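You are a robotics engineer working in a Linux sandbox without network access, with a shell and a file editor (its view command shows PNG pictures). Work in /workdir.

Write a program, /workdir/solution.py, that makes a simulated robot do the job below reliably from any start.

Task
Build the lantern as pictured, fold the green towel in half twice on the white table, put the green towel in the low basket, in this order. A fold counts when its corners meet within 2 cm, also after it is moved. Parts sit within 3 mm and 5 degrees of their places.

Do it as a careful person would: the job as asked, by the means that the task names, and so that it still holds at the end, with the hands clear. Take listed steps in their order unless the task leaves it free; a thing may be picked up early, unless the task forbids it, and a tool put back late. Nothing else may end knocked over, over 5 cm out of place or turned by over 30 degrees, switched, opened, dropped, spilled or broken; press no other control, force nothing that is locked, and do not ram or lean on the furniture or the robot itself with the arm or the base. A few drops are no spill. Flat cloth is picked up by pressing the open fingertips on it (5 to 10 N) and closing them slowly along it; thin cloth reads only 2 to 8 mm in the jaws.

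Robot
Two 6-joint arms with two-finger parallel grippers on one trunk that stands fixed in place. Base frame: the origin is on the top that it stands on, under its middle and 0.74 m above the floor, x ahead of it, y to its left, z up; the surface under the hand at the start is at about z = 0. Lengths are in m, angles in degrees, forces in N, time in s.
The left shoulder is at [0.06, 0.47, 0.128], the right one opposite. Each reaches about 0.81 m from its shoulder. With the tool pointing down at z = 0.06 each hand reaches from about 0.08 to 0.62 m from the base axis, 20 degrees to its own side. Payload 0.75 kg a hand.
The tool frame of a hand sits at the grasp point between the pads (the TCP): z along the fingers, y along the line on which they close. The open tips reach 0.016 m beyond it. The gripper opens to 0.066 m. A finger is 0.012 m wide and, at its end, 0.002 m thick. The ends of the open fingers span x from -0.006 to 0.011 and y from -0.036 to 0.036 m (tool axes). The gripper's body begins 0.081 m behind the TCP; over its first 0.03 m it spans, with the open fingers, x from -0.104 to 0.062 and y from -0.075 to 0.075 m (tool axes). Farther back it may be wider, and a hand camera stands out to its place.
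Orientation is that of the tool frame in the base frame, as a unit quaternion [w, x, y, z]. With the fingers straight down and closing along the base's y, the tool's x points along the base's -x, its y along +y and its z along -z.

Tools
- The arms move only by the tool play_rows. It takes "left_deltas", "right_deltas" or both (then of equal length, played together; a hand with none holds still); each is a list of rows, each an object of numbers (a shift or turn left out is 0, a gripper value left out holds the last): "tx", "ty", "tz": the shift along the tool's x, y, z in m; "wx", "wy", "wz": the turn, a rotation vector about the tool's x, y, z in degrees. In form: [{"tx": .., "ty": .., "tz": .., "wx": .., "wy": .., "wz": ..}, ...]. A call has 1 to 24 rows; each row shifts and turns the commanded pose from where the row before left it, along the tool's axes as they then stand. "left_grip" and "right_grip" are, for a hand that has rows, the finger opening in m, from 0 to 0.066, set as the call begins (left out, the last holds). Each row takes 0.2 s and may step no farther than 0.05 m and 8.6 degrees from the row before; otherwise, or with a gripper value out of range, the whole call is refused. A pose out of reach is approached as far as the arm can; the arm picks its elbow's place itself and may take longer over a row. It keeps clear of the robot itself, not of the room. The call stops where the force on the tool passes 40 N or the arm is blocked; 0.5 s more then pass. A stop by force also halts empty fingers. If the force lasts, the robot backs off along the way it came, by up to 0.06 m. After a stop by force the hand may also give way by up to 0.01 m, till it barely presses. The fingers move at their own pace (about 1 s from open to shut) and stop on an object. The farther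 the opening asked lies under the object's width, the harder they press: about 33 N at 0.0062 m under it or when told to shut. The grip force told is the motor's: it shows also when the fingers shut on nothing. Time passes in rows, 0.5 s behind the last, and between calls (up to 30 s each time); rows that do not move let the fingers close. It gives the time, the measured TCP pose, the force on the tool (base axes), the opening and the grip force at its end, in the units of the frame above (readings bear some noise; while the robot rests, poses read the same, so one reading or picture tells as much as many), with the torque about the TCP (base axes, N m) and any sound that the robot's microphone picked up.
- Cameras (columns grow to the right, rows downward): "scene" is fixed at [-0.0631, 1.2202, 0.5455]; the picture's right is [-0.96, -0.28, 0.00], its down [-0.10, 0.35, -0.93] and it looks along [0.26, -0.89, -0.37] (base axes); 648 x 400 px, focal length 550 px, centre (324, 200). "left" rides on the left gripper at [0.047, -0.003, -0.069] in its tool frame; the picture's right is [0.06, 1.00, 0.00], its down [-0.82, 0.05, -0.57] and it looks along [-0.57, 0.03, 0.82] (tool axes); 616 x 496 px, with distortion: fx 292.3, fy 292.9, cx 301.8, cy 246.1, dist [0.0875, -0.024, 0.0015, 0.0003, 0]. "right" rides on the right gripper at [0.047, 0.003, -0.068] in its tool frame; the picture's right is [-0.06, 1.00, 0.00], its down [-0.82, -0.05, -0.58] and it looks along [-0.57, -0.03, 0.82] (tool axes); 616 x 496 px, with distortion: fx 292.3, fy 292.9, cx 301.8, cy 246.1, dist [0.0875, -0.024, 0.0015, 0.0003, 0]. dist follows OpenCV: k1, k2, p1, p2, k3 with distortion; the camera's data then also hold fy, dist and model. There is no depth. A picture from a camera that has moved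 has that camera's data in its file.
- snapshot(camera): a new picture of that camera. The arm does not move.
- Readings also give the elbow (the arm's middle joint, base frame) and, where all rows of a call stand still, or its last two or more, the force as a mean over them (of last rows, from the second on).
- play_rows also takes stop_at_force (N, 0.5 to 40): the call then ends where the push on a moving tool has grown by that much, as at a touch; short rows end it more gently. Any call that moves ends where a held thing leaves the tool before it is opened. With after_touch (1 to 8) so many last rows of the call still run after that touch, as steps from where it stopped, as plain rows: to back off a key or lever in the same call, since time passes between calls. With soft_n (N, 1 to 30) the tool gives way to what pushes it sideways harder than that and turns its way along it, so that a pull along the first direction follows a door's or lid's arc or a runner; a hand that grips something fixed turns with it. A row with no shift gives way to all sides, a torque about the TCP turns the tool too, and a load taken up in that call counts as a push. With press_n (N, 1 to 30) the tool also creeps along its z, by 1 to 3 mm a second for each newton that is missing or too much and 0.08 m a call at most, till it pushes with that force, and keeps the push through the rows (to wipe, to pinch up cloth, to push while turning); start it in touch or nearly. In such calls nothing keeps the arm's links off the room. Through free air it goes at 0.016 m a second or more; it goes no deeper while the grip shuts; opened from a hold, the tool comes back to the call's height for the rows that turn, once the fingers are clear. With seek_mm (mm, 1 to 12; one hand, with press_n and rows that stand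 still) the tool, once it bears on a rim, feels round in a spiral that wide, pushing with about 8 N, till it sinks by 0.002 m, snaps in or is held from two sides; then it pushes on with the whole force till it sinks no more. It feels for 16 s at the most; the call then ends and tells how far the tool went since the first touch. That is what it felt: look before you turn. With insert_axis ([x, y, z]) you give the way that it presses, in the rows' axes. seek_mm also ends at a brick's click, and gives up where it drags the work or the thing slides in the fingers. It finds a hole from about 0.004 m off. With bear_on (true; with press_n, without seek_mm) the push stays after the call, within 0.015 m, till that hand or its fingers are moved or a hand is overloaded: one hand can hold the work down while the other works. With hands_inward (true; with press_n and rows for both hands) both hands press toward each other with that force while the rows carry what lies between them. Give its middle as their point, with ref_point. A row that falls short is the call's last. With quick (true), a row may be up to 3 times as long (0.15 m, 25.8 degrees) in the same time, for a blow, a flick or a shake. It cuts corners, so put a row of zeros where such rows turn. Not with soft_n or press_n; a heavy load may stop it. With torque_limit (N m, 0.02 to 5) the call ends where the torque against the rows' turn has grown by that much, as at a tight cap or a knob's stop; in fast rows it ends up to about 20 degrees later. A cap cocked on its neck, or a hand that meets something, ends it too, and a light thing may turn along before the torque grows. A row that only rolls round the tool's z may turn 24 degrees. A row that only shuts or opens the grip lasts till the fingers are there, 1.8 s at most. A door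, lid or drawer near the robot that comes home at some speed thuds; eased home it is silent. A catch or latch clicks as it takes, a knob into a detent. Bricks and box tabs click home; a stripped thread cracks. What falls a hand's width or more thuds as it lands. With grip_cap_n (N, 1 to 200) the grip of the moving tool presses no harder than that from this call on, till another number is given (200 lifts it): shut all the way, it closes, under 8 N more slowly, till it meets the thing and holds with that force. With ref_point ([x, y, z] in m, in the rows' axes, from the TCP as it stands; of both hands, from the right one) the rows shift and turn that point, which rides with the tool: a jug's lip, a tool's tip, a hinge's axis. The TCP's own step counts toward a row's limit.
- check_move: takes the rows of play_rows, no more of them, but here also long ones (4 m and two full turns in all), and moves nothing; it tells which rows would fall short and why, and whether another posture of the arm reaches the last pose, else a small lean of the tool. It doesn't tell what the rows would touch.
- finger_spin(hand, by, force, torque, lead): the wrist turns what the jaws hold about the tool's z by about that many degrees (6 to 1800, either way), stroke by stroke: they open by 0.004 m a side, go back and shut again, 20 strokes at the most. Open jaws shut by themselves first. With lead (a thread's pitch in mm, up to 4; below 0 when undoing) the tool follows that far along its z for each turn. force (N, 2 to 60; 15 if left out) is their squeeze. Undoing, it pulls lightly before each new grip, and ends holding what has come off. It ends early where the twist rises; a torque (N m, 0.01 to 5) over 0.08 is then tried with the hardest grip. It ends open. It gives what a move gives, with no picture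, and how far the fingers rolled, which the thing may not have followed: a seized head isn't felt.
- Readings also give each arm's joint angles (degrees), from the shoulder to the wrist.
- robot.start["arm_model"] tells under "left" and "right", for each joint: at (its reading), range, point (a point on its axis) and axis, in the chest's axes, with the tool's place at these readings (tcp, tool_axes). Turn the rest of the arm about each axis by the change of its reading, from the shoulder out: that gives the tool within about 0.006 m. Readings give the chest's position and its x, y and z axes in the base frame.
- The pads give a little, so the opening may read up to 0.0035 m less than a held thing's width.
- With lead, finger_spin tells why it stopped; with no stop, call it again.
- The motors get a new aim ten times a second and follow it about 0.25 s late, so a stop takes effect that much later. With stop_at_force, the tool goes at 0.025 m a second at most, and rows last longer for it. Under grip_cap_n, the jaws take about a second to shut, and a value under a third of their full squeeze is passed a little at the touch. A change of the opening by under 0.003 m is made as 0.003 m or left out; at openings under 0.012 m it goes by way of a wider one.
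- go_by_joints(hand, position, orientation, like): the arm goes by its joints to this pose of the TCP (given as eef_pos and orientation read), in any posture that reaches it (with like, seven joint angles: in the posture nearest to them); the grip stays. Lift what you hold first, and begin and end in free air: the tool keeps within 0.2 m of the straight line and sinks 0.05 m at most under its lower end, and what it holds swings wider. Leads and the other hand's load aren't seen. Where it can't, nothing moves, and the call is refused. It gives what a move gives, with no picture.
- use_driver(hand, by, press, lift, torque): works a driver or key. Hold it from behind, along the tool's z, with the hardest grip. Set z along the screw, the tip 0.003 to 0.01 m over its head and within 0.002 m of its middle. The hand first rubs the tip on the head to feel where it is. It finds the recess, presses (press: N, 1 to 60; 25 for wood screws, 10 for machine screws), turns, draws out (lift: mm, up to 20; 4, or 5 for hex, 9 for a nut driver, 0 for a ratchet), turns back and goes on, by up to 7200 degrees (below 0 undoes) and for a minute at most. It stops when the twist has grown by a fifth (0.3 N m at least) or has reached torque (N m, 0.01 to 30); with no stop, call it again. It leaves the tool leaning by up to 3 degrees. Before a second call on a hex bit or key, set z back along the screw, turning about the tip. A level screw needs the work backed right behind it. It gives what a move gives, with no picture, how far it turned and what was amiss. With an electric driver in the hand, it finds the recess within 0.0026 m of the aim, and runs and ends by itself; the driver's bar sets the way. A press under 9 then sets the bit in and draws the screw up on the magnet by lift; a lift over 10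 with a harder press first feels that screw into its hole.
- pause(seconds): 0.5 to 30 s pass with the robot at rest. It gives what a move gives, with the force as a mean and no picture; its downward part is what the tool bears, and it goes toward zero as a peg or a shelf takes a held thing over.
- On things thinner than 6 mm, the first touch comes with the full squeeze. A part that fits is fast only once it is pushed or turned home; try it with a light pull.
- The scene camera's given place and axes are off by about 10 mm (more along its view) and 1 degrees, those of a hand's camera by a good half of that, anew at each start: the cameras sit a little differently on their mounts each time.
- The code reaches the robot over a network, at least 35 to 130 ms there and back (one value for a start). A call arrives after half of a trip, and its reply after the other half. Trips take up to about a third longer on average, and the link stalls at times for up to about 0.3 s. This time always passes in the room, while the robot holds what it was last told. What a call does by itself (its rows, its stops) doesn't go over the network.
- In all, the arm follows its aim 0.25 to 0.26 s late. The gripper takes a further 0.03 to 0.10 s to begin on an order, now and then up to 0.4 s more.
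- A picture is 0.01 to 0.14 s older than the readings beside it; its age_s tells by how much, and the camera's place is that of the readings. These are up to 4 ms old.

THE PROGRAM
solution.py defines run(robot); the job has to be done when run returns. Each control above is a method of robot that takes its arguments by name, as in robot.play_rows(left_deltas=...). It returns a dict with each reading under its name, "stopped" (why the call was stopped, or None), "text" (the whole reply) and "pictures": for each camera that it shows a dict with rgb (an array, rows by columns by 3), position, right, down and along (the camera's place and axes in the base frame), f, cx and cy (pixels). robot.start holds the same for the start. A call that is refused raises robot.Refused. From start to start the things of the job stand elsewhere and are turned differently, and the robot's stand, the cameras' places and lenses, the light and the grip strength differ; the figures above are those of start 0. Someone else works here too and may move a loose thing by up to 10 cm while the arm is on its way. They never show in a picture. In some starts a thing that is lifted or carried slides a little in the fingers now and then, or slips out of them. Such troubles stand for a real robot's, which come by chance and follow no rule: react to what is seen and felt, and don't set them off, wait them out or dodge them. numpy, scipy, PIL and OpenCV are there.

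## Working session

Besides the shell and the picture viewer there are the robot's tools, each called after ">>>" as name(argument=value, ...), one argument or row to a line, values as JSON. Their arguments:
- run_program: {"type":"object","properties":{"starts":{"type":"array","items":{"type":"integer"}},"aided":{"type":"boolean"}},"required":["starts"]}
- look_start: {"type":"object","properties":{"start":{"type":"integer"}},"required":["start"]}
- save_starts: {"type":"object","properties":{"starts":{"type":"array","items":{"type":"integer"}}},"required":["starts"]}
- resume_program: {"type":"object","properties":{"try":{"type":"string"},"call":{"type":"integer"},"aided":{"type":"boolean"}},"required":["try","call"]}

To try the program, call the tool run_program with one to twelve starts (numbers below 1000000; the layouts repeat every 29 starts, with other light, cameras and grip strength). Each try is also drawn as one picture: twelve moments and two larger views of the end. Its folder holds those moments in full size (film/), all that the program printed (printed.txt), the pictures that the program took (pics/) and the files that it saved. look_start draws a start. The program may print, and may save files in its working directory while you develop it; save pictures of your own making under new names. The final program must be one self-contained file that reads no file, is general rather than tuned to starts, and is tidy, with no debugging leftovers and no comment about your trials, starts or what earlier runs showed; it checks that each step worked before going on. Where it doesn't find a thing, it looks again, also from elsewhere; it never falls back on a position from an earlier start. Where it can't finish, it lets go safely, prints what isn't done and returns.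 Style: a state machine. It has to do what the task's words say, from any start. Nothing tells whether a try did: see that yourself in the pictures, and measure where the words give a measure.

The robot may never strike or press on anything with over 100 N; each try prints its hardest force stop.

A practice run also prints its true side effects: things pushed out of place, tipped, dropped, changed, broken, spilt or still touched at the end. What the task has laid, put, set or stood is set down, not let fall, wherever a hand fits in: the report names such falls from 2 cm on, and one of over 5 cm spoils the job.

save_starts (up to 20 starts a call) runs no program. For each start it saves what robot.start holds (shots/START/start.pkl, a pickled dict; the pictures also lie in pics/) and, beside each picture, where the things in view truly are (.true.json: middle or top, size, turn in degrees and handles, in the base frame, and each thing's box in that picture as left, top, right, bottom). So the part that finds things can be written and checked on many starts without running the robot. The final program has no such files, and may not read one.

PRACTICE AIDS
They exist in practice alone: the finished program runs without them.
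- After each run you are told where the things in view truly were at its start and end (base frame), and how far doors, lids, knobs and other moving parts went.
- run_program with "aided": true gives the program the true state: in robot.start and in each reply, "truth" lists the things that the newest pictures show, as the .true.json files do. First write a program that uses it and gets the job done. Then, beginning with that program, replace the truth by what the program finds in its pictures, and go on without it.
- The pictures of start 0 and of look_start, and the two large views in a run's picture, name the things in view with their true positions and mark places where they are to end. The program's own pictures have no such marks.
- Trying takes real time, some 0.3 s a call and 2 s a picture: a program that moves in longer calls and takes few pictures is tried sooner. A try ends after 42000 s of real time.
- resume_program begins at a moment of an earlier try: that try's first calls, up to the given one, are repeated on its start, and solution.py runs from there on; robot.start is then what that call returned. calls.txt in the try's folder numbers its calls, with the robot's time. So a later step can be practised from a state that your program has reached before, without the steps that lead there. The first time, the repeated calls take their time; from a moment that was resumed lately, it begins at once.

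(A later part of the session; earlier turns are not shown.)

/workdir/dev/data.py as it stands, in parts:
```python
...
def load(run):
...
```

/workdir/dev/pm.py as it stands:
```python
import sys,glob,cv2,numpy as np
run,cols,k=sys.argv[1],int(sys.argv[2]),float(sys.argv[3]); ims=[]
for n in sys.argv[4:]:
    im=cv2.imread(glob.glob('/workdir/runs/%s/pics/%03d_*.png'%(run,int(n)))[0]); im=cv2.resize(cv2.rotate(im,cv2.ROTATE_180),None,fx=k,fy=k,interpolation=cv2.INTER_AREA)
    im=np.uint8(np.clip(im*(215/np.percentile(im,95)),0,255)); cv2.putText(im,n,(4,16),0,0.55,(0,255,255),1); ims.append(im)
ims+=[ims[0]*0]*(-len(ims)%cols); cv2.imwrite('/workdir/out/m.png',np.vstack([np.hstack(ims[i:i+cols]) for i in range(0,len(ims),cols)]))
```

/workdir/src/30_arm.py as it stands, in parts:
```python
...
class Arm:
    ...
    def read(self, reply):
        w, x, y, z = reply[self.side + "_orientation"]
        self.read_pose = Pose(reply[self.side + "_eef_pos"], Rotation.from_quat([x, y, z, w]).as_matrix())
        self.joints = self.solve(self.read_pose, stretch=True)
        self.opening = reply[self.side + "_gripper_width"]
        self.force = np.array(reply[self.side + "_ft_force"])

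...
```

View /workdir/out/m.png

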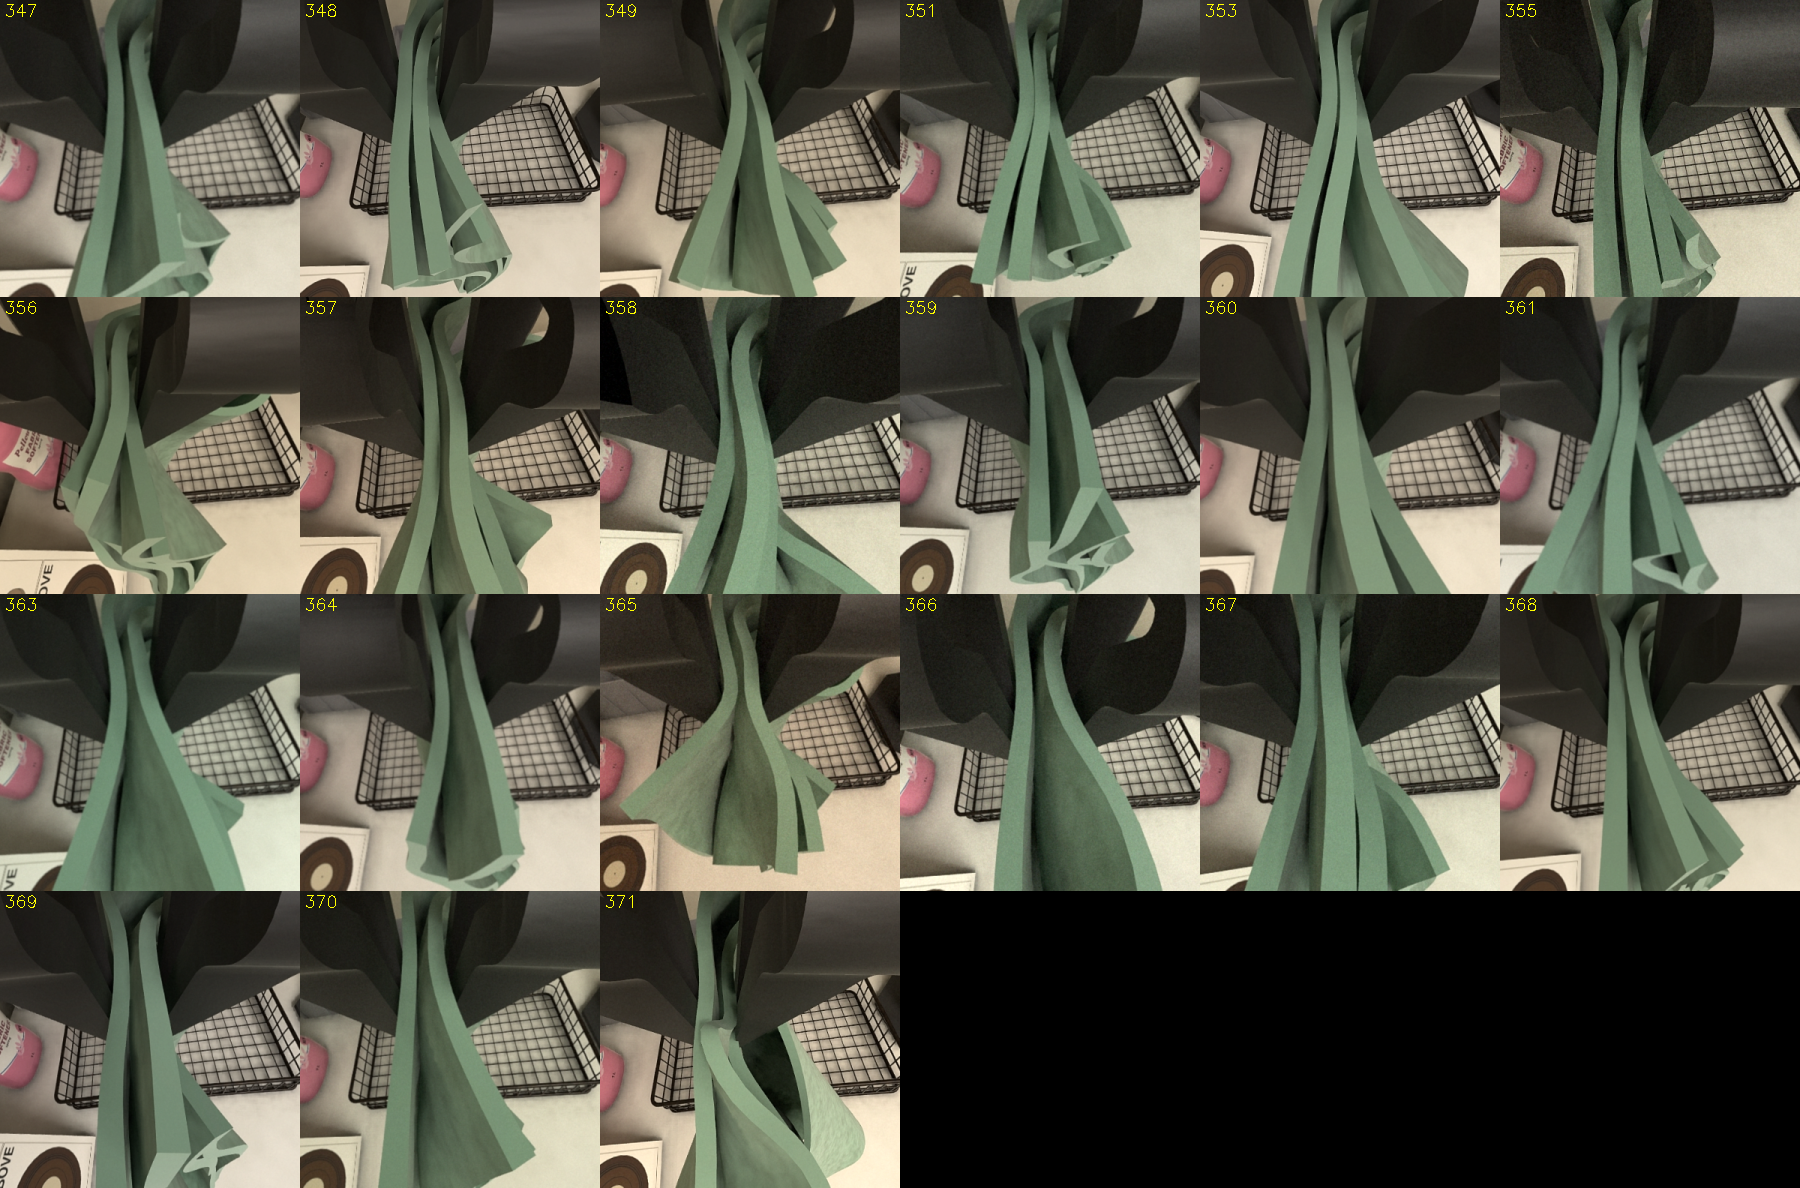

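```bash
cd /workdir && cat > solution.py <<'E'
import numpy as np, cv2
def run(robot):
    s=robot.start
    print({k:s[k] for k in ('right_eef_pos','right_gripper_width','right_ft_force','left_eef_pos','left_gripper_width','left_ft_force') if k in s})
    for c in ('right','scene'):
        r=robot.snapshot(camera=c); cv2.imwrite('p_%s.png'%c,r['pictures'][c]['rgb'][...,::-1])
E
cp solution.py dev/probe.py
```

```text
(no output)
```

>>> resume_program(
  try="187_start371",
  call=368,
)

```text
start 371: the program ran to its end; ended at 644 s after 2 calls; force stops 0; side effects: fresh towel is still touched; picture: runs/189_start371/film.png
truly, at the start (base frame, m): lantern foot middle [0.112, 0.094, 0.015], turned -138.0 degrees; lantern cup middle [0.392, 0.319, 0.007], turned 46.0 degrees; lantern tealight middle [0.264, 0.349, 0.009], turned -99.0 degrees; lantern glass middle [0.342, 0.215, 0.035], turned -153.0 degrees; lantern band middle [0.484, 0.29, 0.008], turned -105.0 degrees; lantern crown middle [0.097, 0.332, 0.013], turned 93.0 degrees; green towel middle [0.379, -0.098, 0.004], its own corners [[0.244, -0.331, 0.003], [0.386, -0.207, 0.008], [0.499, 0.143, 0.003], [0.411, -0.039, 0.008]], 81% lying open; white table top [0.35, -0.1, 0.0], turned -90.0 degrees; low basket top [0.374, -0.463, 0.004], turned -92.0 degrees; leaflet middle [0.652, -0.12, 0.133], turned -86.0 degrees; low basket middle [0.374, -0.463, 0.034], turned -92.0 degrees; laundry powder box middle [0.7, 0.25, 0.118], turned -90.0 degrees
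truly, at the end (base frame, m): lantern foot middle [0.334, 0.43, 0.015], turned -48.0 degrees; lantern cup middle [0.334, 0.431, 0.031], turned 55.0 degrees; lantern tealight middle [0.333, 0.431, 0.037], turned -79.0 degrees; lantern glass middle [0.335, 0.431, 0.059], turned -105.0 degrees; lantern band middle [0.335, 0.43, 0.032], turned -95.0 degrees; lantern crown middle [0.335, 0.431, 0.1], turned 161.0 degrees; green towel middle [0.245, 0.105, 0.013], its own corners [[0.165, 0.013, 0.003], [0.16, 0.003, 0.01], [0.183, 0.0, 0.013], [0.165, 0.014, 0.017]], 26% lying open; white table top [0.35, -0.1, 0.0], turned -90.0 degrees; low basket top [0.374, -0.463, 0.004], turned -92.0 degrees; leaflet middle [0.652, -0.12, 0.133], turned -86.0 degrees
{'right_eef_pos': [0.2445, 0.0214, 0.03], 'right_gripper_width': 0.0551, 'right_ft_force': [3.6, 5.3, -3.3], 'left_eef_pos': [0.227, 0.3539, 0.2201], 'left_gripper_width': 0.066, 'left_ft_force': [-0.6, -0.6, 0.1]}
```

>>> resume_program(
  try="187_start371",
  call=372,
)

```text
start 371: the program ran to its end; ended at 651 s after 2 calls; force stops 0; side effects: fresh towel is still touched; picture: runs/190_start371/film.png
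truly, at the start (base frame, m): lantern foot middle [0.112, 0.094, 0.015], turned -138.0 degrees; lantern cup middle [0.392, 0.319, 0.007], turned 46.0 degrees; lantern tealight middle [0.264, 0.349, 0.009], turned -99.0 degrees; lantern glass middle [0.342, 0.215, 0.035], turned -153.0 degrees; lantern band middle [0.484, 0.29, 0.008], turned -105.0 degrees; lantern crown middle [0.097, 0.332, 0.013], turned 93.0 degrees; green towel middle [0.379, -0.098, 0.004], its own corners [[0.244, -0.331, 0.003], [0.386, -0.207, 0.008], [0.499, 0.143, 0.003], [0.411, -0.039, 0.008]], 81% lying open; white table top [0.35, -0.1, 0.0], turned -90.0 degrees; low basket top [0.374, -0.463, 0.004], turned -92.0 degrees; leaflet middle [0.652, -0.12, 0.133], turned -86.0 degrees; low basket middle [0.374, -0.463, 0.034], turned -92.0 degrees; laundry powder box middle [0.7, 0.25, 0.118], turned -90.0 degrees
truly, at the end (base frame, m): lantern foot middle [0.334, 0.43, 0.015], turned -48.0 degrees; lantern glass middle [0.335, 0.431, 0.059], turned -105.0 degrees; lantern band middle [0.335, 0.43, 0.032], turned -95.0 degrees; lantern crown middle [0.335, 0.431, 0.1], turned 161.0 degrees; green towel middle [0.245, 0.109, 0.014], its own corners [[0.166, 0.016, 0.003], [0.163, 0.007, 0.016], [0.172, 0.004, 0.022], [0.158, 0.019, 0.021]], 26% lying open; low basket top [0.374, -0.463, 0.004], turned -92.0 degrees; leaflet middle [0.652, -0.12, 0.133], turned -86.0 degrees
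{'right_eef_pos': [0.2316, 0.0195, 0.0223], 'right_gripper_width': 0.0086, 'right_ft_force': [2.1, 5.7, 2.1], 'left_eef_pos': [0.227, 0.3539, 0.2201], 'left_gripper_width': 0.066, 'left_ft_force': [-0.6, -0.5, 0.1]}
```

```bash
cd /workdir && python3 -c "
import cv2,numpy as np
ims=[cv2.rotate(cv2.imread('runs/%d_start371/p_right.png'%n),cv2.ROTATE_180) for n in (189,190)]
cv2.imwrite('out/m.png',np.uint8(np.clip(np.hstack(ims)*1.25,0,255)))"; grep -h -B1 -A6 '^shut [0-9.]*$' runs/1[5-8]*/notes.txt | grep -A6 '^pinch right depth' | grep -E '^(pinch right depth|shut|left behind)' | awk '{printf "%s ", $0} /^left behind/{print ""}' | sed 's/pinch right/\npinch/g' | grep -v '^$' | tail -60
```

```text
pinch depth 36.0 edge [ 7.6  1.3 -2.5 -2.6 -1.9] nod -6 touch 3.9 shut 10.3 left behind 0.0 100.0 
pinch depth 36.0 edge [9.1 6.1 2.9 0.1 2. ] nod 0 touch 2.6 shut 10.2 left behind 0.73485005 100.0 
pinch depth 36.0 edge [ 4.   2.4 -1.9 -2.5 -3.3] nod -3 touch 1.9 shut 10.6 left behind 0.0 100.0 
pinch depth 36.0 edge [4.1 3.9 4.4 0.5 2.3] nod 0 touch 1.9 shut 9.9 left behind 0.0 100.0 
pinch depth 36.0 edge [ 5.4  1.8 -0.4 -0.   0.1] nod 0 touch 2.5 shut 11.2 left behind 0.0 100.0 
pinch depth 36.0 edge [10.7  4.8  0.7  0.4  0.6] nod 0 touch 2.4 shut 10.5 left behind 0.0 100.0 
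pinch depth 36.0 edge [18.8 11.5  2.8  1.   1.5] nod -6 touch 3.9 shut 10.9 left behind 8.251262 100.0 
pinch depth 36.0 edge [9.6 6.2 2.9 1.9 2.3] nod -3 touch 2.9 shut 10.3 left behind 0.0 100.0 
pinch depth 36.0 edge [13.4  5.9  0.6 -0.4 -0.1] nod -6 touch 3.5 shut 10.5 left behind 0.0 100.0 
pinch depth 36.0 edge [-1.  -3.8 -4.8 -2.1 -3.1] nod -3 touch 3.0 shut 10.8 left behind 0.0 100.0 
pinch depth 36.1 edge [ 3.8  0.9 -2.4 -1.6 -1.5] nod -3 touch 1.2 shut 9.6 left behind 0.0 100.0 
pinch depth 36.0 edge [11.2  9.9  3.3  0.4  1. ] nod 0 touch 2.0 shut 12.1 left behind 100.0 100.0 
pinch depth 44.0 edge [ 0.  18.4  9.3  4.2  6.7] nod 0 touch 1.9 shut 9.7 left behind 67.38331 100.0 
pinch depth 48.0 edge [  0.   0.   0. -12.   0.] nod -9 touch 11.9 shut 0.0 
pinch depth 48.0 edge [  0.    0.    0.  -11.6   0. ] nod -6 touch 11.7 shut 0.0 
pinch depth 36.0 edge [ 0.  13.9  9.2  2.7  5.4] nod 0 touch 4.7 shut 9.4 left behind 0.0 100.0 
pinch depth 38.0 edge [13.5 10.   3.7  1.3  2.2] nod -3 touch 1.5 shut 9.3 left behind 0.0 100.0 
pinch depth 38.0 edge [ 0.   0.  15.1  5.4  9.8] nod -3 touch 2.8 shut 9.5 left behind 0.0 100.0 
pinch depth 38.0 edge [18.7 15.   9.4  2.4  5.6] nod -6 touch 3.6 shut 9.1 left behind 0.0 100.0 
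pinch depth 38.0 edge [ 0.   0.  15.4  5.9 10.9] nod -3 touch 1.4 shut 10.7 left behind 0.0 100.0 
pinch depth 38.0 edge [ 6.5  7.4  1.4 -1.7 -0.4] nod -3 touch 2.3 shut 10.7 left behind 0.0 100.0 
pinch depth 38.0 edge [ 6.1  1.3 -0.5  0.  -0.1] nod -6 touch 0.7 shut 9.3 left behind 0.0 100.0 
pinch depth 38.0 edge [9.4 9.1 7.2 1.7 4.7] nod 0 touch 2.6 shut 9.6 left behind 0.0 100.0 
pinch depth 38.0 edge [ 4.9  2.8 -0.7  0.  -0.1] nod -3 touch 2.5 shut 10.1 left behind 0.0 100.0 
pinch depth 38.0 edge [ 2.  -0.8 -1.3  0.9  0.6] nod 0 touch 1.4 shut 9.5 left behind 0.0 100.0 
pinch depth 38.0 edge [-0.6 -1.3 -3.1 -1.5 -2.7] nod -6 touch 1.9 shut 9.1 left behind 0.0 100.0 
pinch depth 38.0 edge [ 9.5  3.4 -0.7 -0.  -0.6] nod -3 touch 2.1 shut 10.7 left behind 0.0 100.0 
pinch depth 38.0 edge [ 6.3  3.2 -4.5 -3.4 -5.1] nod -3 touch 2.8 shut 10.6 left behind 0.0 100.0 
pinch depth 40.1 edge [ 9.7  4.3  0.7 -0.7 -0.1] nod -3 touch 1.8 shut 10.5 left behind 0.0 100.0 
pinch depth 38.0 edge [15.6  7.4  2.   0.5  1.9] nod -3 touch 2.6 shut 10.5 left behind 0.0 100.0 
pinch depth 38.0 edge [ 3.2  2.  -4.7 -3.4 -5.2] nod -6 touch 1.7 shut 9.9 left behind 0.0 100.0 
pinch depth 40.9 edge [ 7.3  1.5 -2.3 -2.5 -3.3] nod -3 touch 2.0 shut 9.0 left behind 0.0 100.0 
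pinch depth 38.0 edge [-7.2 -6.  -5.6 -2.6 -4.2] nod -3 touch 0.1 shut 9.0 left behind 0.0 100.0 
pinch depth 38.0 edge [14.8 11.7  9.8  4.7  9.3] nod -6 touch 2.1 shut 9.5 left behind 0.0 100.0 
pinch depth 38.0 edge [ 3.7  1.7 -0.   1.2 -0.1] nod -3 touch 2.6 shut 10.1 left behind 0.0 100.0 
pinch depth 38.0 edge [ 6.3  2.9 -2.3 -2.3 -3.2] nod -3 touch 1.6 shut 9.4 left behind 0.0 100.0 
pinch depth 42.0 edge [ 0.  16.   9.5  2.6  5.7] nod 0 touch 1.9 shut 9.0 left behind 0.0 100.0 
pinch depth 38.0 edge [ 4.1  0.3 -1.  -2.1 -1.6] nod -3 touch 2.1 shut 9.2 left behind 0.0 100.0 
pinch depth 45.4 edge [ 0.  18.5 12.2  3.6  7.3] nod -3 touch 1.5 shut 14.1 left behind 0.0 100.0 
```

View /workdir/out/m.png

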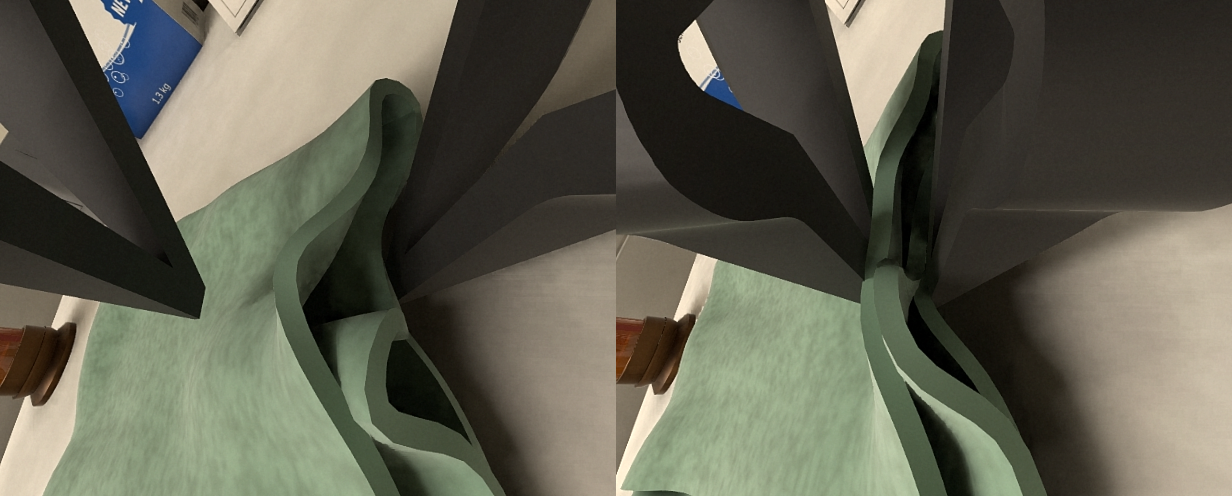

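>>> resume_program(
  try="187_start371",
  call=375,
)

```text
start 371: the program ran to its end; ended at 656 s after 2 calls; force stops 0; side effects: fresh towel is still touched; picture: runs/191_start371/film.png
truly, at the start (base frame, m): lantern foot middle [0.112, 0.094, 0.015], turned -138.0 degrees; lantern cup middle [0.392, 0.319, 0.007], turned 46.0 degrees; lantern tealight middle [0.264, 0.349, 0.009], turned -99.0 degrees; lantern glass middle [0.342, 0.215, 0.035], turned -153.0 degrees; lantern band middle [0.484, 0.29, 0.008], turned -105.0 degrees; lantern crown middle [0.097, 0.332, 0.013], turned 93.0 degrees; green towel middle [0.379, -0.098, 0.004], its own corners [[0.244, -0.331, 0.003], [0.386, -0.207, 0.008], [0.499, 0.143, 0.003], [0.411, -0.039, 0.008]], 81% lying open; white table top [0.35, -0.1, 0.0], turned -90.0 degrees; low basket top [0.374, -0.463, 0.004], turned -92.0 degrees; leaflet middle [0.652, -0.12, 0.133], turned -86.0 degrees; low basket middle [0.374, -0.463, 0.034], turned -92.0 degrees; laundry powder box middle [0.7, 0.25, 0.118], turned -90.0 degrees
truly, at the end (base frame, m): lantern foot middle [0.334, 0.43, 0.015], turned -48.0 degrees; lantern glass middle [0.335, 0.431, 0.059], turned -105.0 degrees; lantern band middle [0.335, 0.43, 0.032], turned -95.0 degrees; lantern crown middle [0.335, 0.431, 0.1], turned 161.0 degrees; green towel middle [0.246, 0.114, 0.245], its own corners [[0.185, 0.07, 0.321], [0.171, 0.092, 0.33], [0.178, 0.085, 0.335], [0.166, 0.097, 0.334]], 10% lying open; white table top [0.35, -0.1, 0.0], turned -90.0 degrees; low basket top [0.374, -0.463, 0.004], turned -92.0 degrees; washing machine start button middle [0.214, 0.745, 0.021], slid to -0.0 (shut 0.0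, open 0.002)
truly, parts that move: washing machine start button slides from 0 (shut) to 2 (open) mm: -0 at the start, -0 to -0 on the way, -0 at the end
{'right_eef_pos': [0.2421, 0.095, 0.3356], 'right_gripper_width': 0.0076, 'right_ft_force': [0.3, 2.1, -2.4], 'left_eef_pos': [0.227, 0.3539, 0.2202], 'left_gripper_width': 0.066, 'left_ft_force': [-0.7, -0.4, 0.1]}
```

```bash
cd /workdir && python3 - <<'E'
import glob,re
for f in sorted(glob.glob('runs/1[4-8]*/notes.txt')):
    L=open(f).read().split('\n')
    for i,l in enumerate(L):
        if l.startswith('pinch right depth'):
            out=[]; 
            for m in L[i+1:i+60]:
                if m.startswith('shut'): out.append(m.split()[1])
                if m.startswith('carried'): out.append(m.split()[-1])
                if m.startswith('TROUBLE'): out.append('T'); break
                if m.startswith('== check_basket'): break
                if m.startswith('TRUTH'): t=m.split('|')[1]
            print(f[5:17].replace('_start',':'),*out[:5],t[4:],end='| ')
E
```

```text
150:255 10.3 8.8 8.8 8.8 8.8  4,6 -1,5 17,14 | 155:283 10.2 9.0 9.0 9.0 9.0  5,3 -4,1 -5,-4 | 155:286 10.6 9.0 9.0 9.0 9.0  3,-3 -3,4 8,3 | 155:290 9.9 8.4 8.4 8.4 8.4  -3,5 -9,5 11,-13 | 155:291 11.2 8.8 8.8 8.8 8.8  1,10 -7,2 2,6 | 155:292 10.5 8.8 8.8 8.5 8.5  4,1 -4,1 16,7 | 155:293 10.9 9.5 9.5 9.5 9.5  14,5 4,14 18,7 | 155:294 10.3 8.8 8.8 8.6 8.6  6,2 1,9 9,3 | 155:295 10.5 9.0 9.1 9.0 9.0  11,12 -3,8 17,24 | 155:296 10.8 9.2 9.2 9.2 9.2  7,7 -1,7 6,2 | 155:297 9.6 9.1 9.1 9.1 9.1  6,-3 3,4 18,1 | 155:298 T  6,-3 3,4 18,1 | 155:298 12.1 7.4 7.4 T  -7,18 -3,8 -4,8 | 155:298 9.7 9.0 8.6 T  -28,8 7,7 -10,-18 | 155:298 0.0 T  -19,60 10,27 -6,15 | 155:298 0.0 T  -29,60 1,29 -13,16 | 155:299 9.4 8.4 8.4 8.5 8.5  1,7 -14,-1 4,-3 | 175:290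 9.3 8.7 8.4 8.4 8.4  14,5 2,2 9,5 | 175:295 9.5 8.5 8.7 8.5 8.5  -12,-6 -16,-10 6,5 | 175:299 9.1 8.5 8.5 8.5 8.5  -2,0 -14,0 20,0 | 175:311 10.7 9.2 9.2 9.2 9.2  4,0 -4,1 3,4 | 175:323 10.7 9.1 9.1 8.8 8.8  1,3 5,3 9,-3 | 175:326 9.3 8.5 8.5 8.4 8.4  -4,-7 -5,-2 8,-3 | 175:327 9.6 9.0 9.0 9.0 9.0  1,2 -9,-2 4,4 | 175:329 10.1 9.4 9.4 9.4 9.4  -2,5 -1,5 11,1 | 175:331 9.5 8.6 8.5 8.4 8.4  8,-3 -2,-1 8,-3 | 175:332 9.1 8.4 8.4 8.4 8.4  9,-7 -1,-2 7,-4 | 175:340 10.7 9.2 9.5 9.2 9.2  11,-5 0,-2 11,3 | 175:352 10.6 8.7 8.7 8.7 8.4  4,19 -4,18 19,11 | 176:334 10.5 9.2 9.2 9.0 9.0  8,-4 0,-3 14,0 | 176:335 10.5 9.0 9.0 9.0 9.0  1,-3 -7,-5 7,8 | 176:337 9.9 8.7 8.7 8.7 8.7  2,-5 -4,-2 11,6 | 176:338 9.0 8.6 8.6 8.6 8.6  6,10 -1,6 17,11 | 176:339 9.0 8.6 8.6 8.6 8.6  7,4 -1,1 10,3 | 176:341 9.5 8.8 8.8 8.8 8.8  -2,-1 -9,0 6,7 | 176:342 10.1 9.2 9.2 9.1 9.1  -1,-6 -7,-4 5,2 | 176:343 14.4 13.3 13.3 13.3 13.3  6,5 -2,5 19,0 | 176:344 9.4 8.6 9.0 8.6 8.6  2,0 -7,-1 11,4 | 176:345 9.0 8.6 8.6 8.6 8.6  -4,4 -18,-5 4,-7 | 176:346 9.2 8.6 8.6 8.3 8.3  1,1 -5,-1 5,2 | 177:336 14.1 12.7 12.5 11.6 11.6  -48,-2 16,0 -8,6 | 
```

```bash
cd /workdir && cat runs/187_start366/printed.txt; grep -n -v -E ' s (play_rows|snapshot)$' runs/187_start366/calls.txt; python3 - <<'E'
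import glob,json
fs=sorted(glob.glob('/workdir/runs/187_start366/pics/*t.json'))[2:]
snaps=[l.split() for l in open('/workdir/runs/187_start366/calls.txt') if 'snapshot' in l]
print(len(fs),len(snaps))
for f,s in list(zip(fs,snaps))[-34:]: print(f.split('/')[-1][:5],s[0],s[1],[round(x,2) for x in json.load(open(f))['position']],end='; ')
E
```

```text
fit_part: stopped in row 5 (left hand): the held thing left the tool
check_part: the glass does not sit in its place
pick_part: the glass has been moved
pick_part: the band has been moved
pick_part: the fingers have missed the band
fold_twice: stopped in row 3 (left hand): the force on the tool passed its limit at 50 N (the readings are from after the stop)
fold_twice: stopped in row 3 (left hand): the force on the tool passed its limit at 50 N (the readings are from after the stop)
Done.
134 134
436_l 390 678.7 [0.17, 0.34, 0.16]; 451_l 404 698.7 [0.23, 0.18, 0.32]; 453_l 406 700.4 [0.22, 0.3, 0.32]; 456_r 409 705.2 [0.19, -0.1, 0.32]; 458_r 411 706.6 [0.17, -0.18, 0.32]; 461_l 414 711.3 [0.16, 0.33, 0.17]; 479_l 431 736.7 [0.22, 0.18, 0.32]; 481_l 433 738.5 [0.22, 0.29, 0.32]; 484_r 436 743.2 [0.18, -0.1, 0.31]; 486_r 438 744.6 [0.17, -0.19, 0.31]; 489_l 441 749.1 [0.17, 0.34, 0.17]; 504_l 455 769.4 [0.21, 0.21, 0.29]; 509_l 460 781.9 [0.22, 0.18, 0.32]; 512_r 463 787.9 [0.17, -0.09, 0.32]; 516_l 467 797.2 [0.16, -0.08, 0.17]; 521_r 471 807.5 [0.17, -0.05, 0.16]; 522_r 472 807.9 [0.17, -0.05, 0.16]; 540_r 490 830.2 [0.17, -0.05, 0.16]; 541_r 491 830.5 [0.17, -0.05, 0.16]; 558_r 507 849.7 [0.17, -0.06, 0.16]; 559_r 508 850.0 [0.17, -0.06, 0.16]; 561_r 510 854.0 [0.18, -0.09, 0.16]; 562_r 511 854.3 [0.18, -0.09, 0.16]; 564_r 513 858.3 [0.18, -0.08, 0.16]; 581_r 530 889.9 [0.2, 0.03, 0.2]; 585_r 533 896.2 [0.38, -0.19, 0.41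]; 587_r 535 898.8 [0.45, -0.26, 0.41]; 589_r 537 901.8 [0.29, -0.25, 0.41]; 596_r 544 920.4 [0.21, -0.4, 0.32]; 598_r 546 922.1 [0.34, -0.39, 0.32]; 601_r 549 927.9 [0.26, -0.25, 0.16]; 602_r 550 928.3 [0.26, -0.25, 0.16]; 619_r 566 946.2 [0.26, -0.25, 0.16]; 620_r 567 946.6 [0.26, -0.25, 0.16]; 
```

```bash
cd /workdir && ls runs/187_start366/pics/*t.png | tail -42 | head -9 | xargs -n1 basename | tr '\n' ' '; sed -n 389,403p runs/187_start366/calls.txt | tr '\n' ';'; python3 dev/pm.py 187_start366 4 0.6 436 451 453 461 481 489 504 516 521 564 601 619
```

```text
389_right.png 403_left.png 417_right.png 418_left.png 425_left.png 428_right.png 431_right.png 433_left.png 436_left.png 389 678.6 s play_rows;390 678.7 s snapshot;391 682.8 s play_rows;392 684.2 s play_rows;393 685.0 s play_rows;394 685.9 s play_rows;395 686.7 s play_rows;396 687.5 s play_rows;397 688.3 s play_rows;398 689.3 s play_rows;399 690.3 s play_rows;400 691.5 s play_rows;401 693.4 s play_rows;402 695.0 s play_rows;403 698.6 s play_rows;
```

View /workdir/out/m.png

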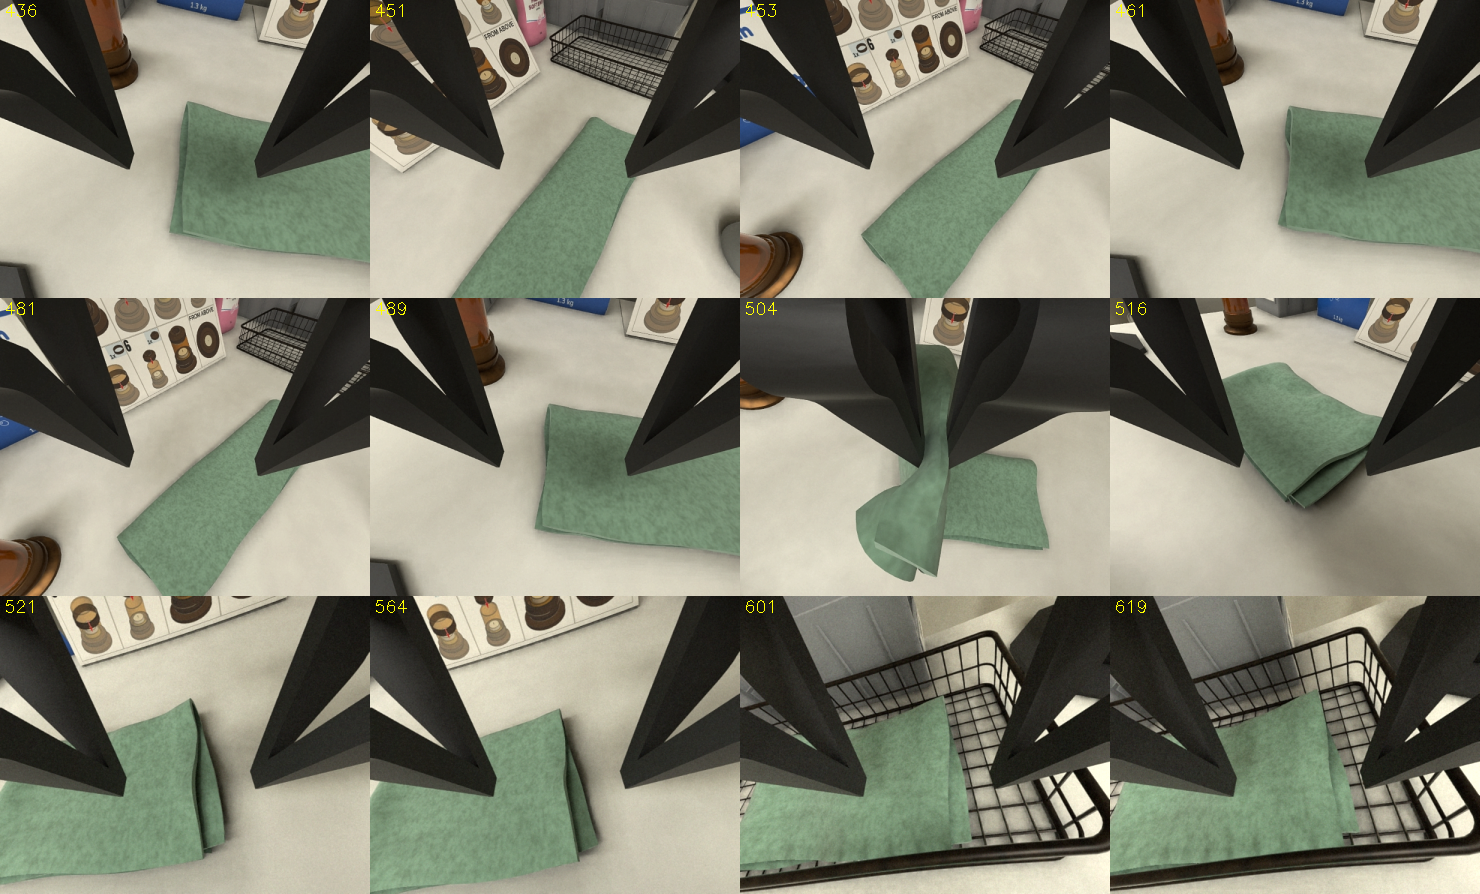

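>>> resume_program(
  try="187_start366",
  call=397,
)

```text
start 366: the program ran to its end; ended at 689 s after 2 calls; force stops 0; side effects: fresh towel is still touched; picture: runs/192_start366/film.png
truly, at the start (base frame, m): lantern foot middle [0.22, 0.243, 0.015], turned 10.0 degrees; lantern cup middle [0.56, 0.276, 0.007], turned 143.0 degrees; lantern tealight middle [0.473, 0.512, 0.009], turned -40.0 degrees; lantern glass middle [0.501, 0.367, 0.035], turned 1.0 degrees; lantern band middle [0.318, 0.545, 0.008], turned 138.0 degrees; lantern crown middle [0.392, 0.353, 0.013], turned -160.0 degrees; green towel middle [0.371, -0.012, 0.004], its own corners [[0.237, -0.246, 0.003], [0.378, -0.121, 0.008], [0.489, 0.23, 0.003], [0.402, 0.047, 0.008]], 81% lying open; white table top [0.35, 0.0, 0.0], turned -90.0 degrees; low basket top [0.39, -0.364, 0.004], turned -91.0 degrees; parts bin middle [0.395, -0.56, 0.063], turned -90.0 degrees; low basket middle [0.39, -0.364, 0.034], turned -91.0 degrees; parts bin middle [0.65, -0.56, 0.063], turned -90.0 degrees; lid middle [0.7, -0.35, 0.249], turned -90.0 degrees; fabric softener middle [0.7, -0.35, 0.132], turned -90.0 degrees; laundry powder box middle [0.7, 0.35, 0.118], turned -90.0 degrees; parts bin middle [0.65, 0.56, 0.063], turned -90.0 degrees
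truly, at the end (base frame, m): lantern foot middle [0.389, 0.46, 0.015], turned 61.0 degrees; lantern cup middle [0.389, 0.46, 0.031], turned -126.0 degrees; lantern tealight middle [0.389, 0.46, 0.037], turned -54.0 degrees; lantern glass middle [0.39, 0.461, 0.059], turned 89.0 degrees; lantern band middle [0.39, 0.461, 0.032], turned 136.0 degrees; lantern crown middle [0.39, 0.461, 0.1], turned -120.0 degrees; green towel middle [0.263, 0.108, 0.006], its own corners [[0.194, -0.119, 0.003], [0.198, -0.127, 0.006], [0.195, 0.327, 0.012], [0.194, 0.338, 0.004]], 51% lying open; white table top [0.35, 0.0, 0.0], turned -90.0 degrees; low basket top [0.39, -0.364, 0.004], turned -91.0 degrees; low basket middle [0.39, -0.364, 0.034], turned -91.0 degrees; parts bin middle [0.395, -0.56, 0.063], turned -90.0 degrees
{'right_eef_pos': [0.2324, -0.3586, 0.2186], 'right_gripper_width': 0.066, 'right_ft_force': [2.2, 2.8, 0.8], 'left_eef_pos': [0.2472, 0.3198, 0.0198], 'left_gripper_width': 0.0488, 'left_ft_force': [1.2, -1.9, 4.0]}
```

>>> resume_program(
  try="187_start366",
  call=399,
)

```text
start 366: the program ran to its end; ended at 691 s after 2 calls; force stops 0; side effects: fresh towel is still touched; picture: runs/193_start366/film.png
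truly, at the start (base frame, m): lantern foot middle [0.22, 0.243, 0.015], turned 10.0 degrees; lantern cup middle [0.56, 0.276, 0.007], turned 143.0 degrees; lantern tealight middle [0.473, 0.512, 0.009], turned -40.0 degrees; lantern glass middle [0.501, 0.367, 0.035], turned 1.0 degrees; lantern band middle [0.318, 0.545, 0.008], turned 138.0 degrees; lantern crown middle [0.392, 0.353, 0.013], turned -160.0 degrees; green towel middle [0.371, -0.012, 0.004], its own corners [[0.237, -0.246, 0.003], [0.378, -0.121, 0.008], [0.489, 0.23, 0.003], [0.402, 0.047, 0.008]], 81% lying open; white table top [0.35, 0.0, 0.0], turned -90.0 degrees; low basket top [0.39, -0.364, 0.004], turned -91.0 degrees; parts bin middle [0.395, -0.56, 0.063], turned -90.0 degrees; low basket middle [0.39, -0.364, 0.034], turned -91.0 degrees; parts bin middle [0.65, -0.56, 0.063], turned -90.0 degrees; lid middle [0.7, -0.35, 0.249], turned -90.0 degrees; fabric softener middle [0.7, -0.35, 0.132], turned -90.0 degrees; laundry powder box middle [0.7, 0.35, 0.118], turned -90.0 degrees; parts bin middle [0.65, 0.56, 0.063], turned -90.0 degrees
truly, at the end (base frame, m): lantern foot middle [0.389, 0.46, 0.015], turned 61.0 degrees; lantern glass middle [0.39, 0.461, 0.059], turned 89.0 degrees; lantern band middle [0.39, 0.461, 0.032], turned 136.0 degrees; lantern crown middle [0.39, 0.461, 0.1], turned -120.0 degrees; green towel middle [0.262, 0.111, 0.006], its own corners [[0.194, -0.116, 0.003], [0.197, -0.124, 0.006], [0.195, 0.326, 0.018], [0.202, 0.335, 0.011]], 50% lying open; white table top [0.35, 0.0, 0.0], turned -90.0 degrees; low basket top [0.39, -0.364, 0.004], turned -91.0 degrees; low basket middle [0.39, -0.364, 0.034], turned -91.0 degrees; parts bin middle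 [0.395, -0.56, 0.063], turned -90.0 degrees
{'right_eef_pos': [0.2322, -0.3586, 0.2186], 'right_gripper_width': 0.066, 'right_ft_force': [2.0, 2.7, 0.7], 'left_eef_pos': [0.249, 0.3106, 0.0202], 'left_gripper_width': 0.0248, 'left_ft_force': [4.4, -2.1, 2.9]}
```

```bash
cd /workdir && python3 - <<'E'
import glob,re,numpy as np
rows=[]
for f in sorted(glob.glob('runs/1[4-8]*/notes.txt')):
    L=open(f).read().split('\n'); st=''
    for i,l in enumerate(L):
        if l.startswith('=='): st=l.split()[1]
        if l.startswith('spread'): c=[float(x) for x in re.findall(r'-?\d+\.\d*',l)][-2:]
        if l.startswith('pinch left') and st=='fold_twice':
            r=np.hypot(c[0]+50-60,c[1]-20-470); rows.append((r,f[5:17].replace('_start',':'),l[11:],L[i+1]))
for r in sorted(rows)[::2]: print('%d'%r[0],*r[1:])
E
```

```text
193 176:338 nod 0 off -0.3 touch 3.0 a 42.0 side 50.5 [ 1.1 -0.3 -0.7] shut 9.4
200 176:345 nod 0 off -0.6 touch 1.6 a 42.8 side 51.4 [-2.5  0.   8.5] shut 6.4
228 175:295 nod 0 off 1.1 touch 2.1 a 43.6 side 50.8 [-0.3 -1.  -0.6] shut 7.1
258 155:291 nod 0 off 3.1 touch 3.2 a 43.6 side 51.3 [0.5 0.3 7.1] shut 6.6
263 155:293 nod 0 off 1.6 touch 1.9 a 43.4 side 50.8 [-0.1 -0.1  3. ] shut 7.6
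264 176:342 nod 0 off 1.0 touch 2.6 a 43.6 side 51.0 [ 1.1  0.  -1.3] STOPPED 330 stopped in row 3 (left hand): the held thing left the tool; the commanded pose is now the measured one
264 175:327 nod 0 off 3.1 touch 2.8 a 43.7 side 50.3 [-0.7  0.6  0.9] shut 5.8
266 176:335 nod 0 off -0.0 touch 2.6 a 44.3 side 50.9 [ 1.2  0.4 -2.5] shut 7.0
267 176:344 nod 0 off 1.7 touch 3.1 a 43.5 side 50.7 [-3.6  3.9 14.9] STOPPED 336 stopped in row 3 (left hand): the held thing left the tool; the commanded pose is now the measured one
268 176:339 nod 0 off 1.4 touch 2.4 a 43.6 side 50.8 [-0.9 -0.1  6.5] shut 4.8
270 176:341 nod 0 off -1.2 touch 2.6 a 43.9 side 51.4 [-0.4 -1.   0.1] shut 7.3
270 155:294 nod 0 off 0.4 touch 2.7 a 43.5 side 50.9 [-1.6  0.1  1.5] shut 6.6
271 155:283 nod 0 off 0.1 touch 3.2 a 43.7 side 51.3 [ 0.1 -0.2  5.2] shut 5.4
272 175:311 nod 0 off 0.8 touch 2.9 a 44.7 side 51.7 [-0.4  1.3 -0.5] shut 7.8
274 175:352 nod 0 off -0.4 touch 2.1 a 44.0 side 51.0 [ 1.  -1.   1.3] shut 5.3
275 155:299 nod 0 off -1.6 touch 2.7 a 43.6 side 50.7 [ 0.3 -1.5 -1. ] shut 7.1
276 175:323 nod 0 off 0.2 touch 2.3 a 44.2 side 51.2 [ 0.6 -1.   0.2] shut 6.9
279 177:336 nod 0 off -4.1 touch 4.9 a 44.4 side 50.6 [ 0.4 -1.4  6. ] shut 7.0
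```

```bash
cd /workdir && grep -H "force on the tool" runs/*/printed.txt | cut -c1-150; ls runs/*/printed.txt | wc -l; sed -n 414,431p runs/187_start366/calls.txt | tr '\n' ';'; echo; sed -n 441,455p runs/187_start366/calls.txt | tr '\n' ';'
```

```text
runs/028_start101/printed.txt:fit_part: stopped in row 1 (left hand): the force on the tool passed its limit at 40 N (the readings are from after the 
runs/073_start120/printed.txt:fold_twice: stopped in row 1 (left hand): the force on the tool passed its limit at 48 N (the readings are from after th
runs/074_start122/printed.txt:fit_part: stopped in row 3 (left hand): the force on the tool passed its limit at 44 N (the readings are from after the 
runs/074_start125/printed.txt:fit_part: stopped in row 3 (left hand): the force on the tool passed its limit at 50 N (the readings are from after the 
runs/086_start145/printed.txt:fold_twice: stopped in row 2 (left hand): the force on the tool passed its limit at 40 N (the readings are from after th
runs/086_start145/printed.txt:fold_twice: stopped in row 4 (left hand): the force on the tool passed its limit at 49 N (the readings are from after th
runs/090_start178/printed.txt:fold_twice: stopped in row 4 (left hand): the force on the tool passed its limit at 52 N (the readings are from after th
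runs/093_start185/printed.txt:fit_part: stopped in row 2 (left hand): the force on the tool passed its limit at 41 N (the readings are from after the 
runs/093_start193/printed.txt:fold_twice: stopped in row 2 (left hand): the force on the tool passed its limit at 48 N (the readings are from after th
runs/093_start193/printed.txt:fold_twice: stopped in row 2 (left hand): the force on the tool passed its limit at 53 N (the readings are from after th
runs/106_start212/printed.txt:fit_part: stopped in row 3 (left hand): the force on the tool passed its limit at 50 N (the readings are from after the 
runs/106_start214/printed.txt:fit_part: stopped in row 2 (left hand): the force on the tool passed its limit at 40 N (the readings are from after the 
runs/115_start230/printed.txt:fold_twice: stopped in row 10 (left hand): the force on the tool passed its limit at 43 N (the readings are from after t
runs/115_start230/printed.txt:fold_twice: stopped in row 10 (left hand): the force on the tool passed its limit at 43 N (the readings are from after t
runs/115_start233/printed.txt:fold_twice: stopped in row 10 (left hand): the force on the tool passed its limit at 49 N (the readings are from after t
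runs/115_start233/printed.txt:fold_twice: stopped in row 10 (left hand): the force on the tool passed its limit at 47 N (the readings are from after t
runs/115_start233/printed.txt:fold_twice: stopped in row 10 (left hand): the force on the tool passed its limit at 47 N (the readings are from after t
runs/115_start233/printed.txt:fold_twice: stopped in row 10 (left hand): the force on the tool passed its limit at 47 N (the readings are from after t
runs/115_start233/printed.txt:fold_twice: stopped in row 10 (left hand): the force on the tool passed its limit at 46 N (the readings are from after t
runs/115_start233/printed.txt:fold_twice: stopped in row 10 (left hand): the force on the tool passed its limit at 46 N (the readings are from after t
runs/115_start233/printed.txt:fold_twice: stopped in row 10 (left hand): the force on the tool passed its limit at 47 N (the readings are from after t
runs/115_start233/printed.txt:fold_twice: stopped in row 10 (left hand): the force on the tool passed its limit at 43 N (the readings are from after t
runs/115_start235/printed.txt:fold_twice: stopped in row 10 (left hand): the force on the tool passed its limit at 40 N (the readings are from after t
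runs/115_start235/printed.txt:fold_twice: stopped in row 10 (left hand): the force on the tool passed its limit at 45 N (the readings are from after t
runs/115_start236/printed.txt:fold_twice: stopped in row 10 (left hand): the force on the tool passed its limit at 40 N (the readings are from after t
runs/115_start237/printed.txt:fold_twice: stopped in row 10 (left hand): the force on the tool passed its limit at 44 N (the readings are from after t
runs/115_start237/printed.txt:fold_twice: stopped in row 10 (left hand): the force on the tool passed its limit at 45 N (the readings are from after t
runs/115_start237/printed.txt:fold_twice: stopped in row 10 (left hand): the force on the tool passed its limit at 45 N (the readings are from after t
runs/115_start237/printed.txt:fold_twice: stopped in row 10 (left hand): the force on the tool passed its limit at 46 N (the readings are from after t
runs/115_start237/printed.txt:fold_twice: stopped in row 10 (left hand): the force on the tool passed its limit at 45 N (the readings are from after t
runs/115_start237/printed.txt:fold_twice: stopped in row 10 (left hand): the force on the tool passed its limit at 42 N (the readings are from after t
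runs/115_start237/printed.txt:fold_twice: stopped in row 10 (left hand): the force on the tool passed its limit at 43 N (the readings are from after t
runs/115_start237/printed.txt:fold_twice: stopped in row 10 (left hand): the force on the tool passed its limit at 47 N (the readings are from after t
runs/115_start239/printed.txt:fold_twice: stopped in row 10 (left hand): the force on the tool passed its limit at 48 N (the readings are from after t
runs/115_start239/printed.txt:fold_twice: stopped in row 10 (left hand): the force on the tool passed its limit at 45 N (the readings are from after t
runs/115_start239/printed.txt:fold_twice: stopped in row 10 (left hand): the force on the tool passed its limit at 46 N (the readings are from after t
runs/115_start239/printed.txt:fold_twice: stopped in row 10 (left hand): the force on the tool passed its limit at 45 N (the readings are from after t
runs/115_start239/printed.txt:fold_twice: stopped in row 10 (left hand): the force on the tool passed its limit at 52 N (the readings are from after t
runs/115_start239/printed.txt:fold_twice: stopped in row 10 (left hand): the force on the tool passed its limit at 43 N (the readings are from after t
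runs/115_start242/printed.txt:fold_twice: stopped in row 10 (left hand): the force on the tool passed its limit at 50 N (the readings are from after t
runs/115_start242/printed.txt:fold_twice: stopped in row 11 (left hand): the force on the tool passed its limit at 50 N (the readings are from after t
runs/115_start242/printed.txt:fold_twice: stopped in row 10 (left hand): the force on the tool passed its limit at 52 N (the readings are from after t
runs/115_start242/printed.txt:fold_twice: stopped in row 10 (left hand): the force on the tool passed its limit at 48 N (the readings are from after t
runs/115_start242/printed.txt:fold_twice: stopped in row 10 (left hand): the force on the tool passed its limit at 51 N (the readings are from after t
runs/116_start233/printed.txt:fold_twice: stopped in row 7 (left hand): the force on the tool passed its limit at 51 N (the readings are from after th
runs/120_start243/printed.txt:fit_part: stopped in row 3 (left hand): the force on the tool passed its limit at 43 N (the readings are from after the 
runs/120_start243/printed.txt:fold_twice: stopped in row 4 (left hand): the force on the tool passed its limit at 45 N (the readings are from after th
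runs/120_start246/printed.txt:fold_twice: stopped in row 4 (left hand): the force on the tool passed its limit at 40 N (the readings are from after th
runs/126_start254/printed.txt:fit_part: stopped in row 2 (left hand): the force on the tool passed its limit at 42 N (the readings are from after the 
runs/155_start298/printed.txt:pick_up_towel: stopped in row 9 (right hand): the force on the tool passed its limit at 40 N (the readings are from afte
runs/187_start366/printed.txt:fold_twice: stopped in row 3 (left hand): the force on the tool passed its limit at 50 N (the readings are from after th
runs/187_start366/printed.txt:fold_twice: stopped in row 3 (left hand): the force on the tool passed its limit at 50 N (the readings are from after th
367
414 711.3 s snapshot;415 715.4 s play_rows;416 717.6 s play_rows;417 719.8 s play_rows;418 721.2 s play_rows;419 722.0 s play_rows;420 722.8 s play_rows;421 723.6 s play_rows;422 724.5 s play_rows;423 725.3 s play_rows;424 726.1 s play_rows;425 727.1 s play_rows;426 728.1 s play_rows;427 729.4 s play_rows;428 731.2 s play_rows;429 732.8 s play_rows;430 736.6 s play_rows;431 736.7 s snapshot;
441 749.1 s snapshot;442 753.2 s play_rows;443 754.6 s play_rows;444 755.4 s play_rows;445 756.2 s play_rows;446 757.1 s play_rows;447 757.9 s play_rows;448 758.7 s play_rows;449 759.5 s play_rows;450 761.0 s play_rows;451 762.0 s play_rows;452 763.2 s play_rows;453 764.7 s play_rows;454 769.3 s play_rows;455 769.4 s snapshot;
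```

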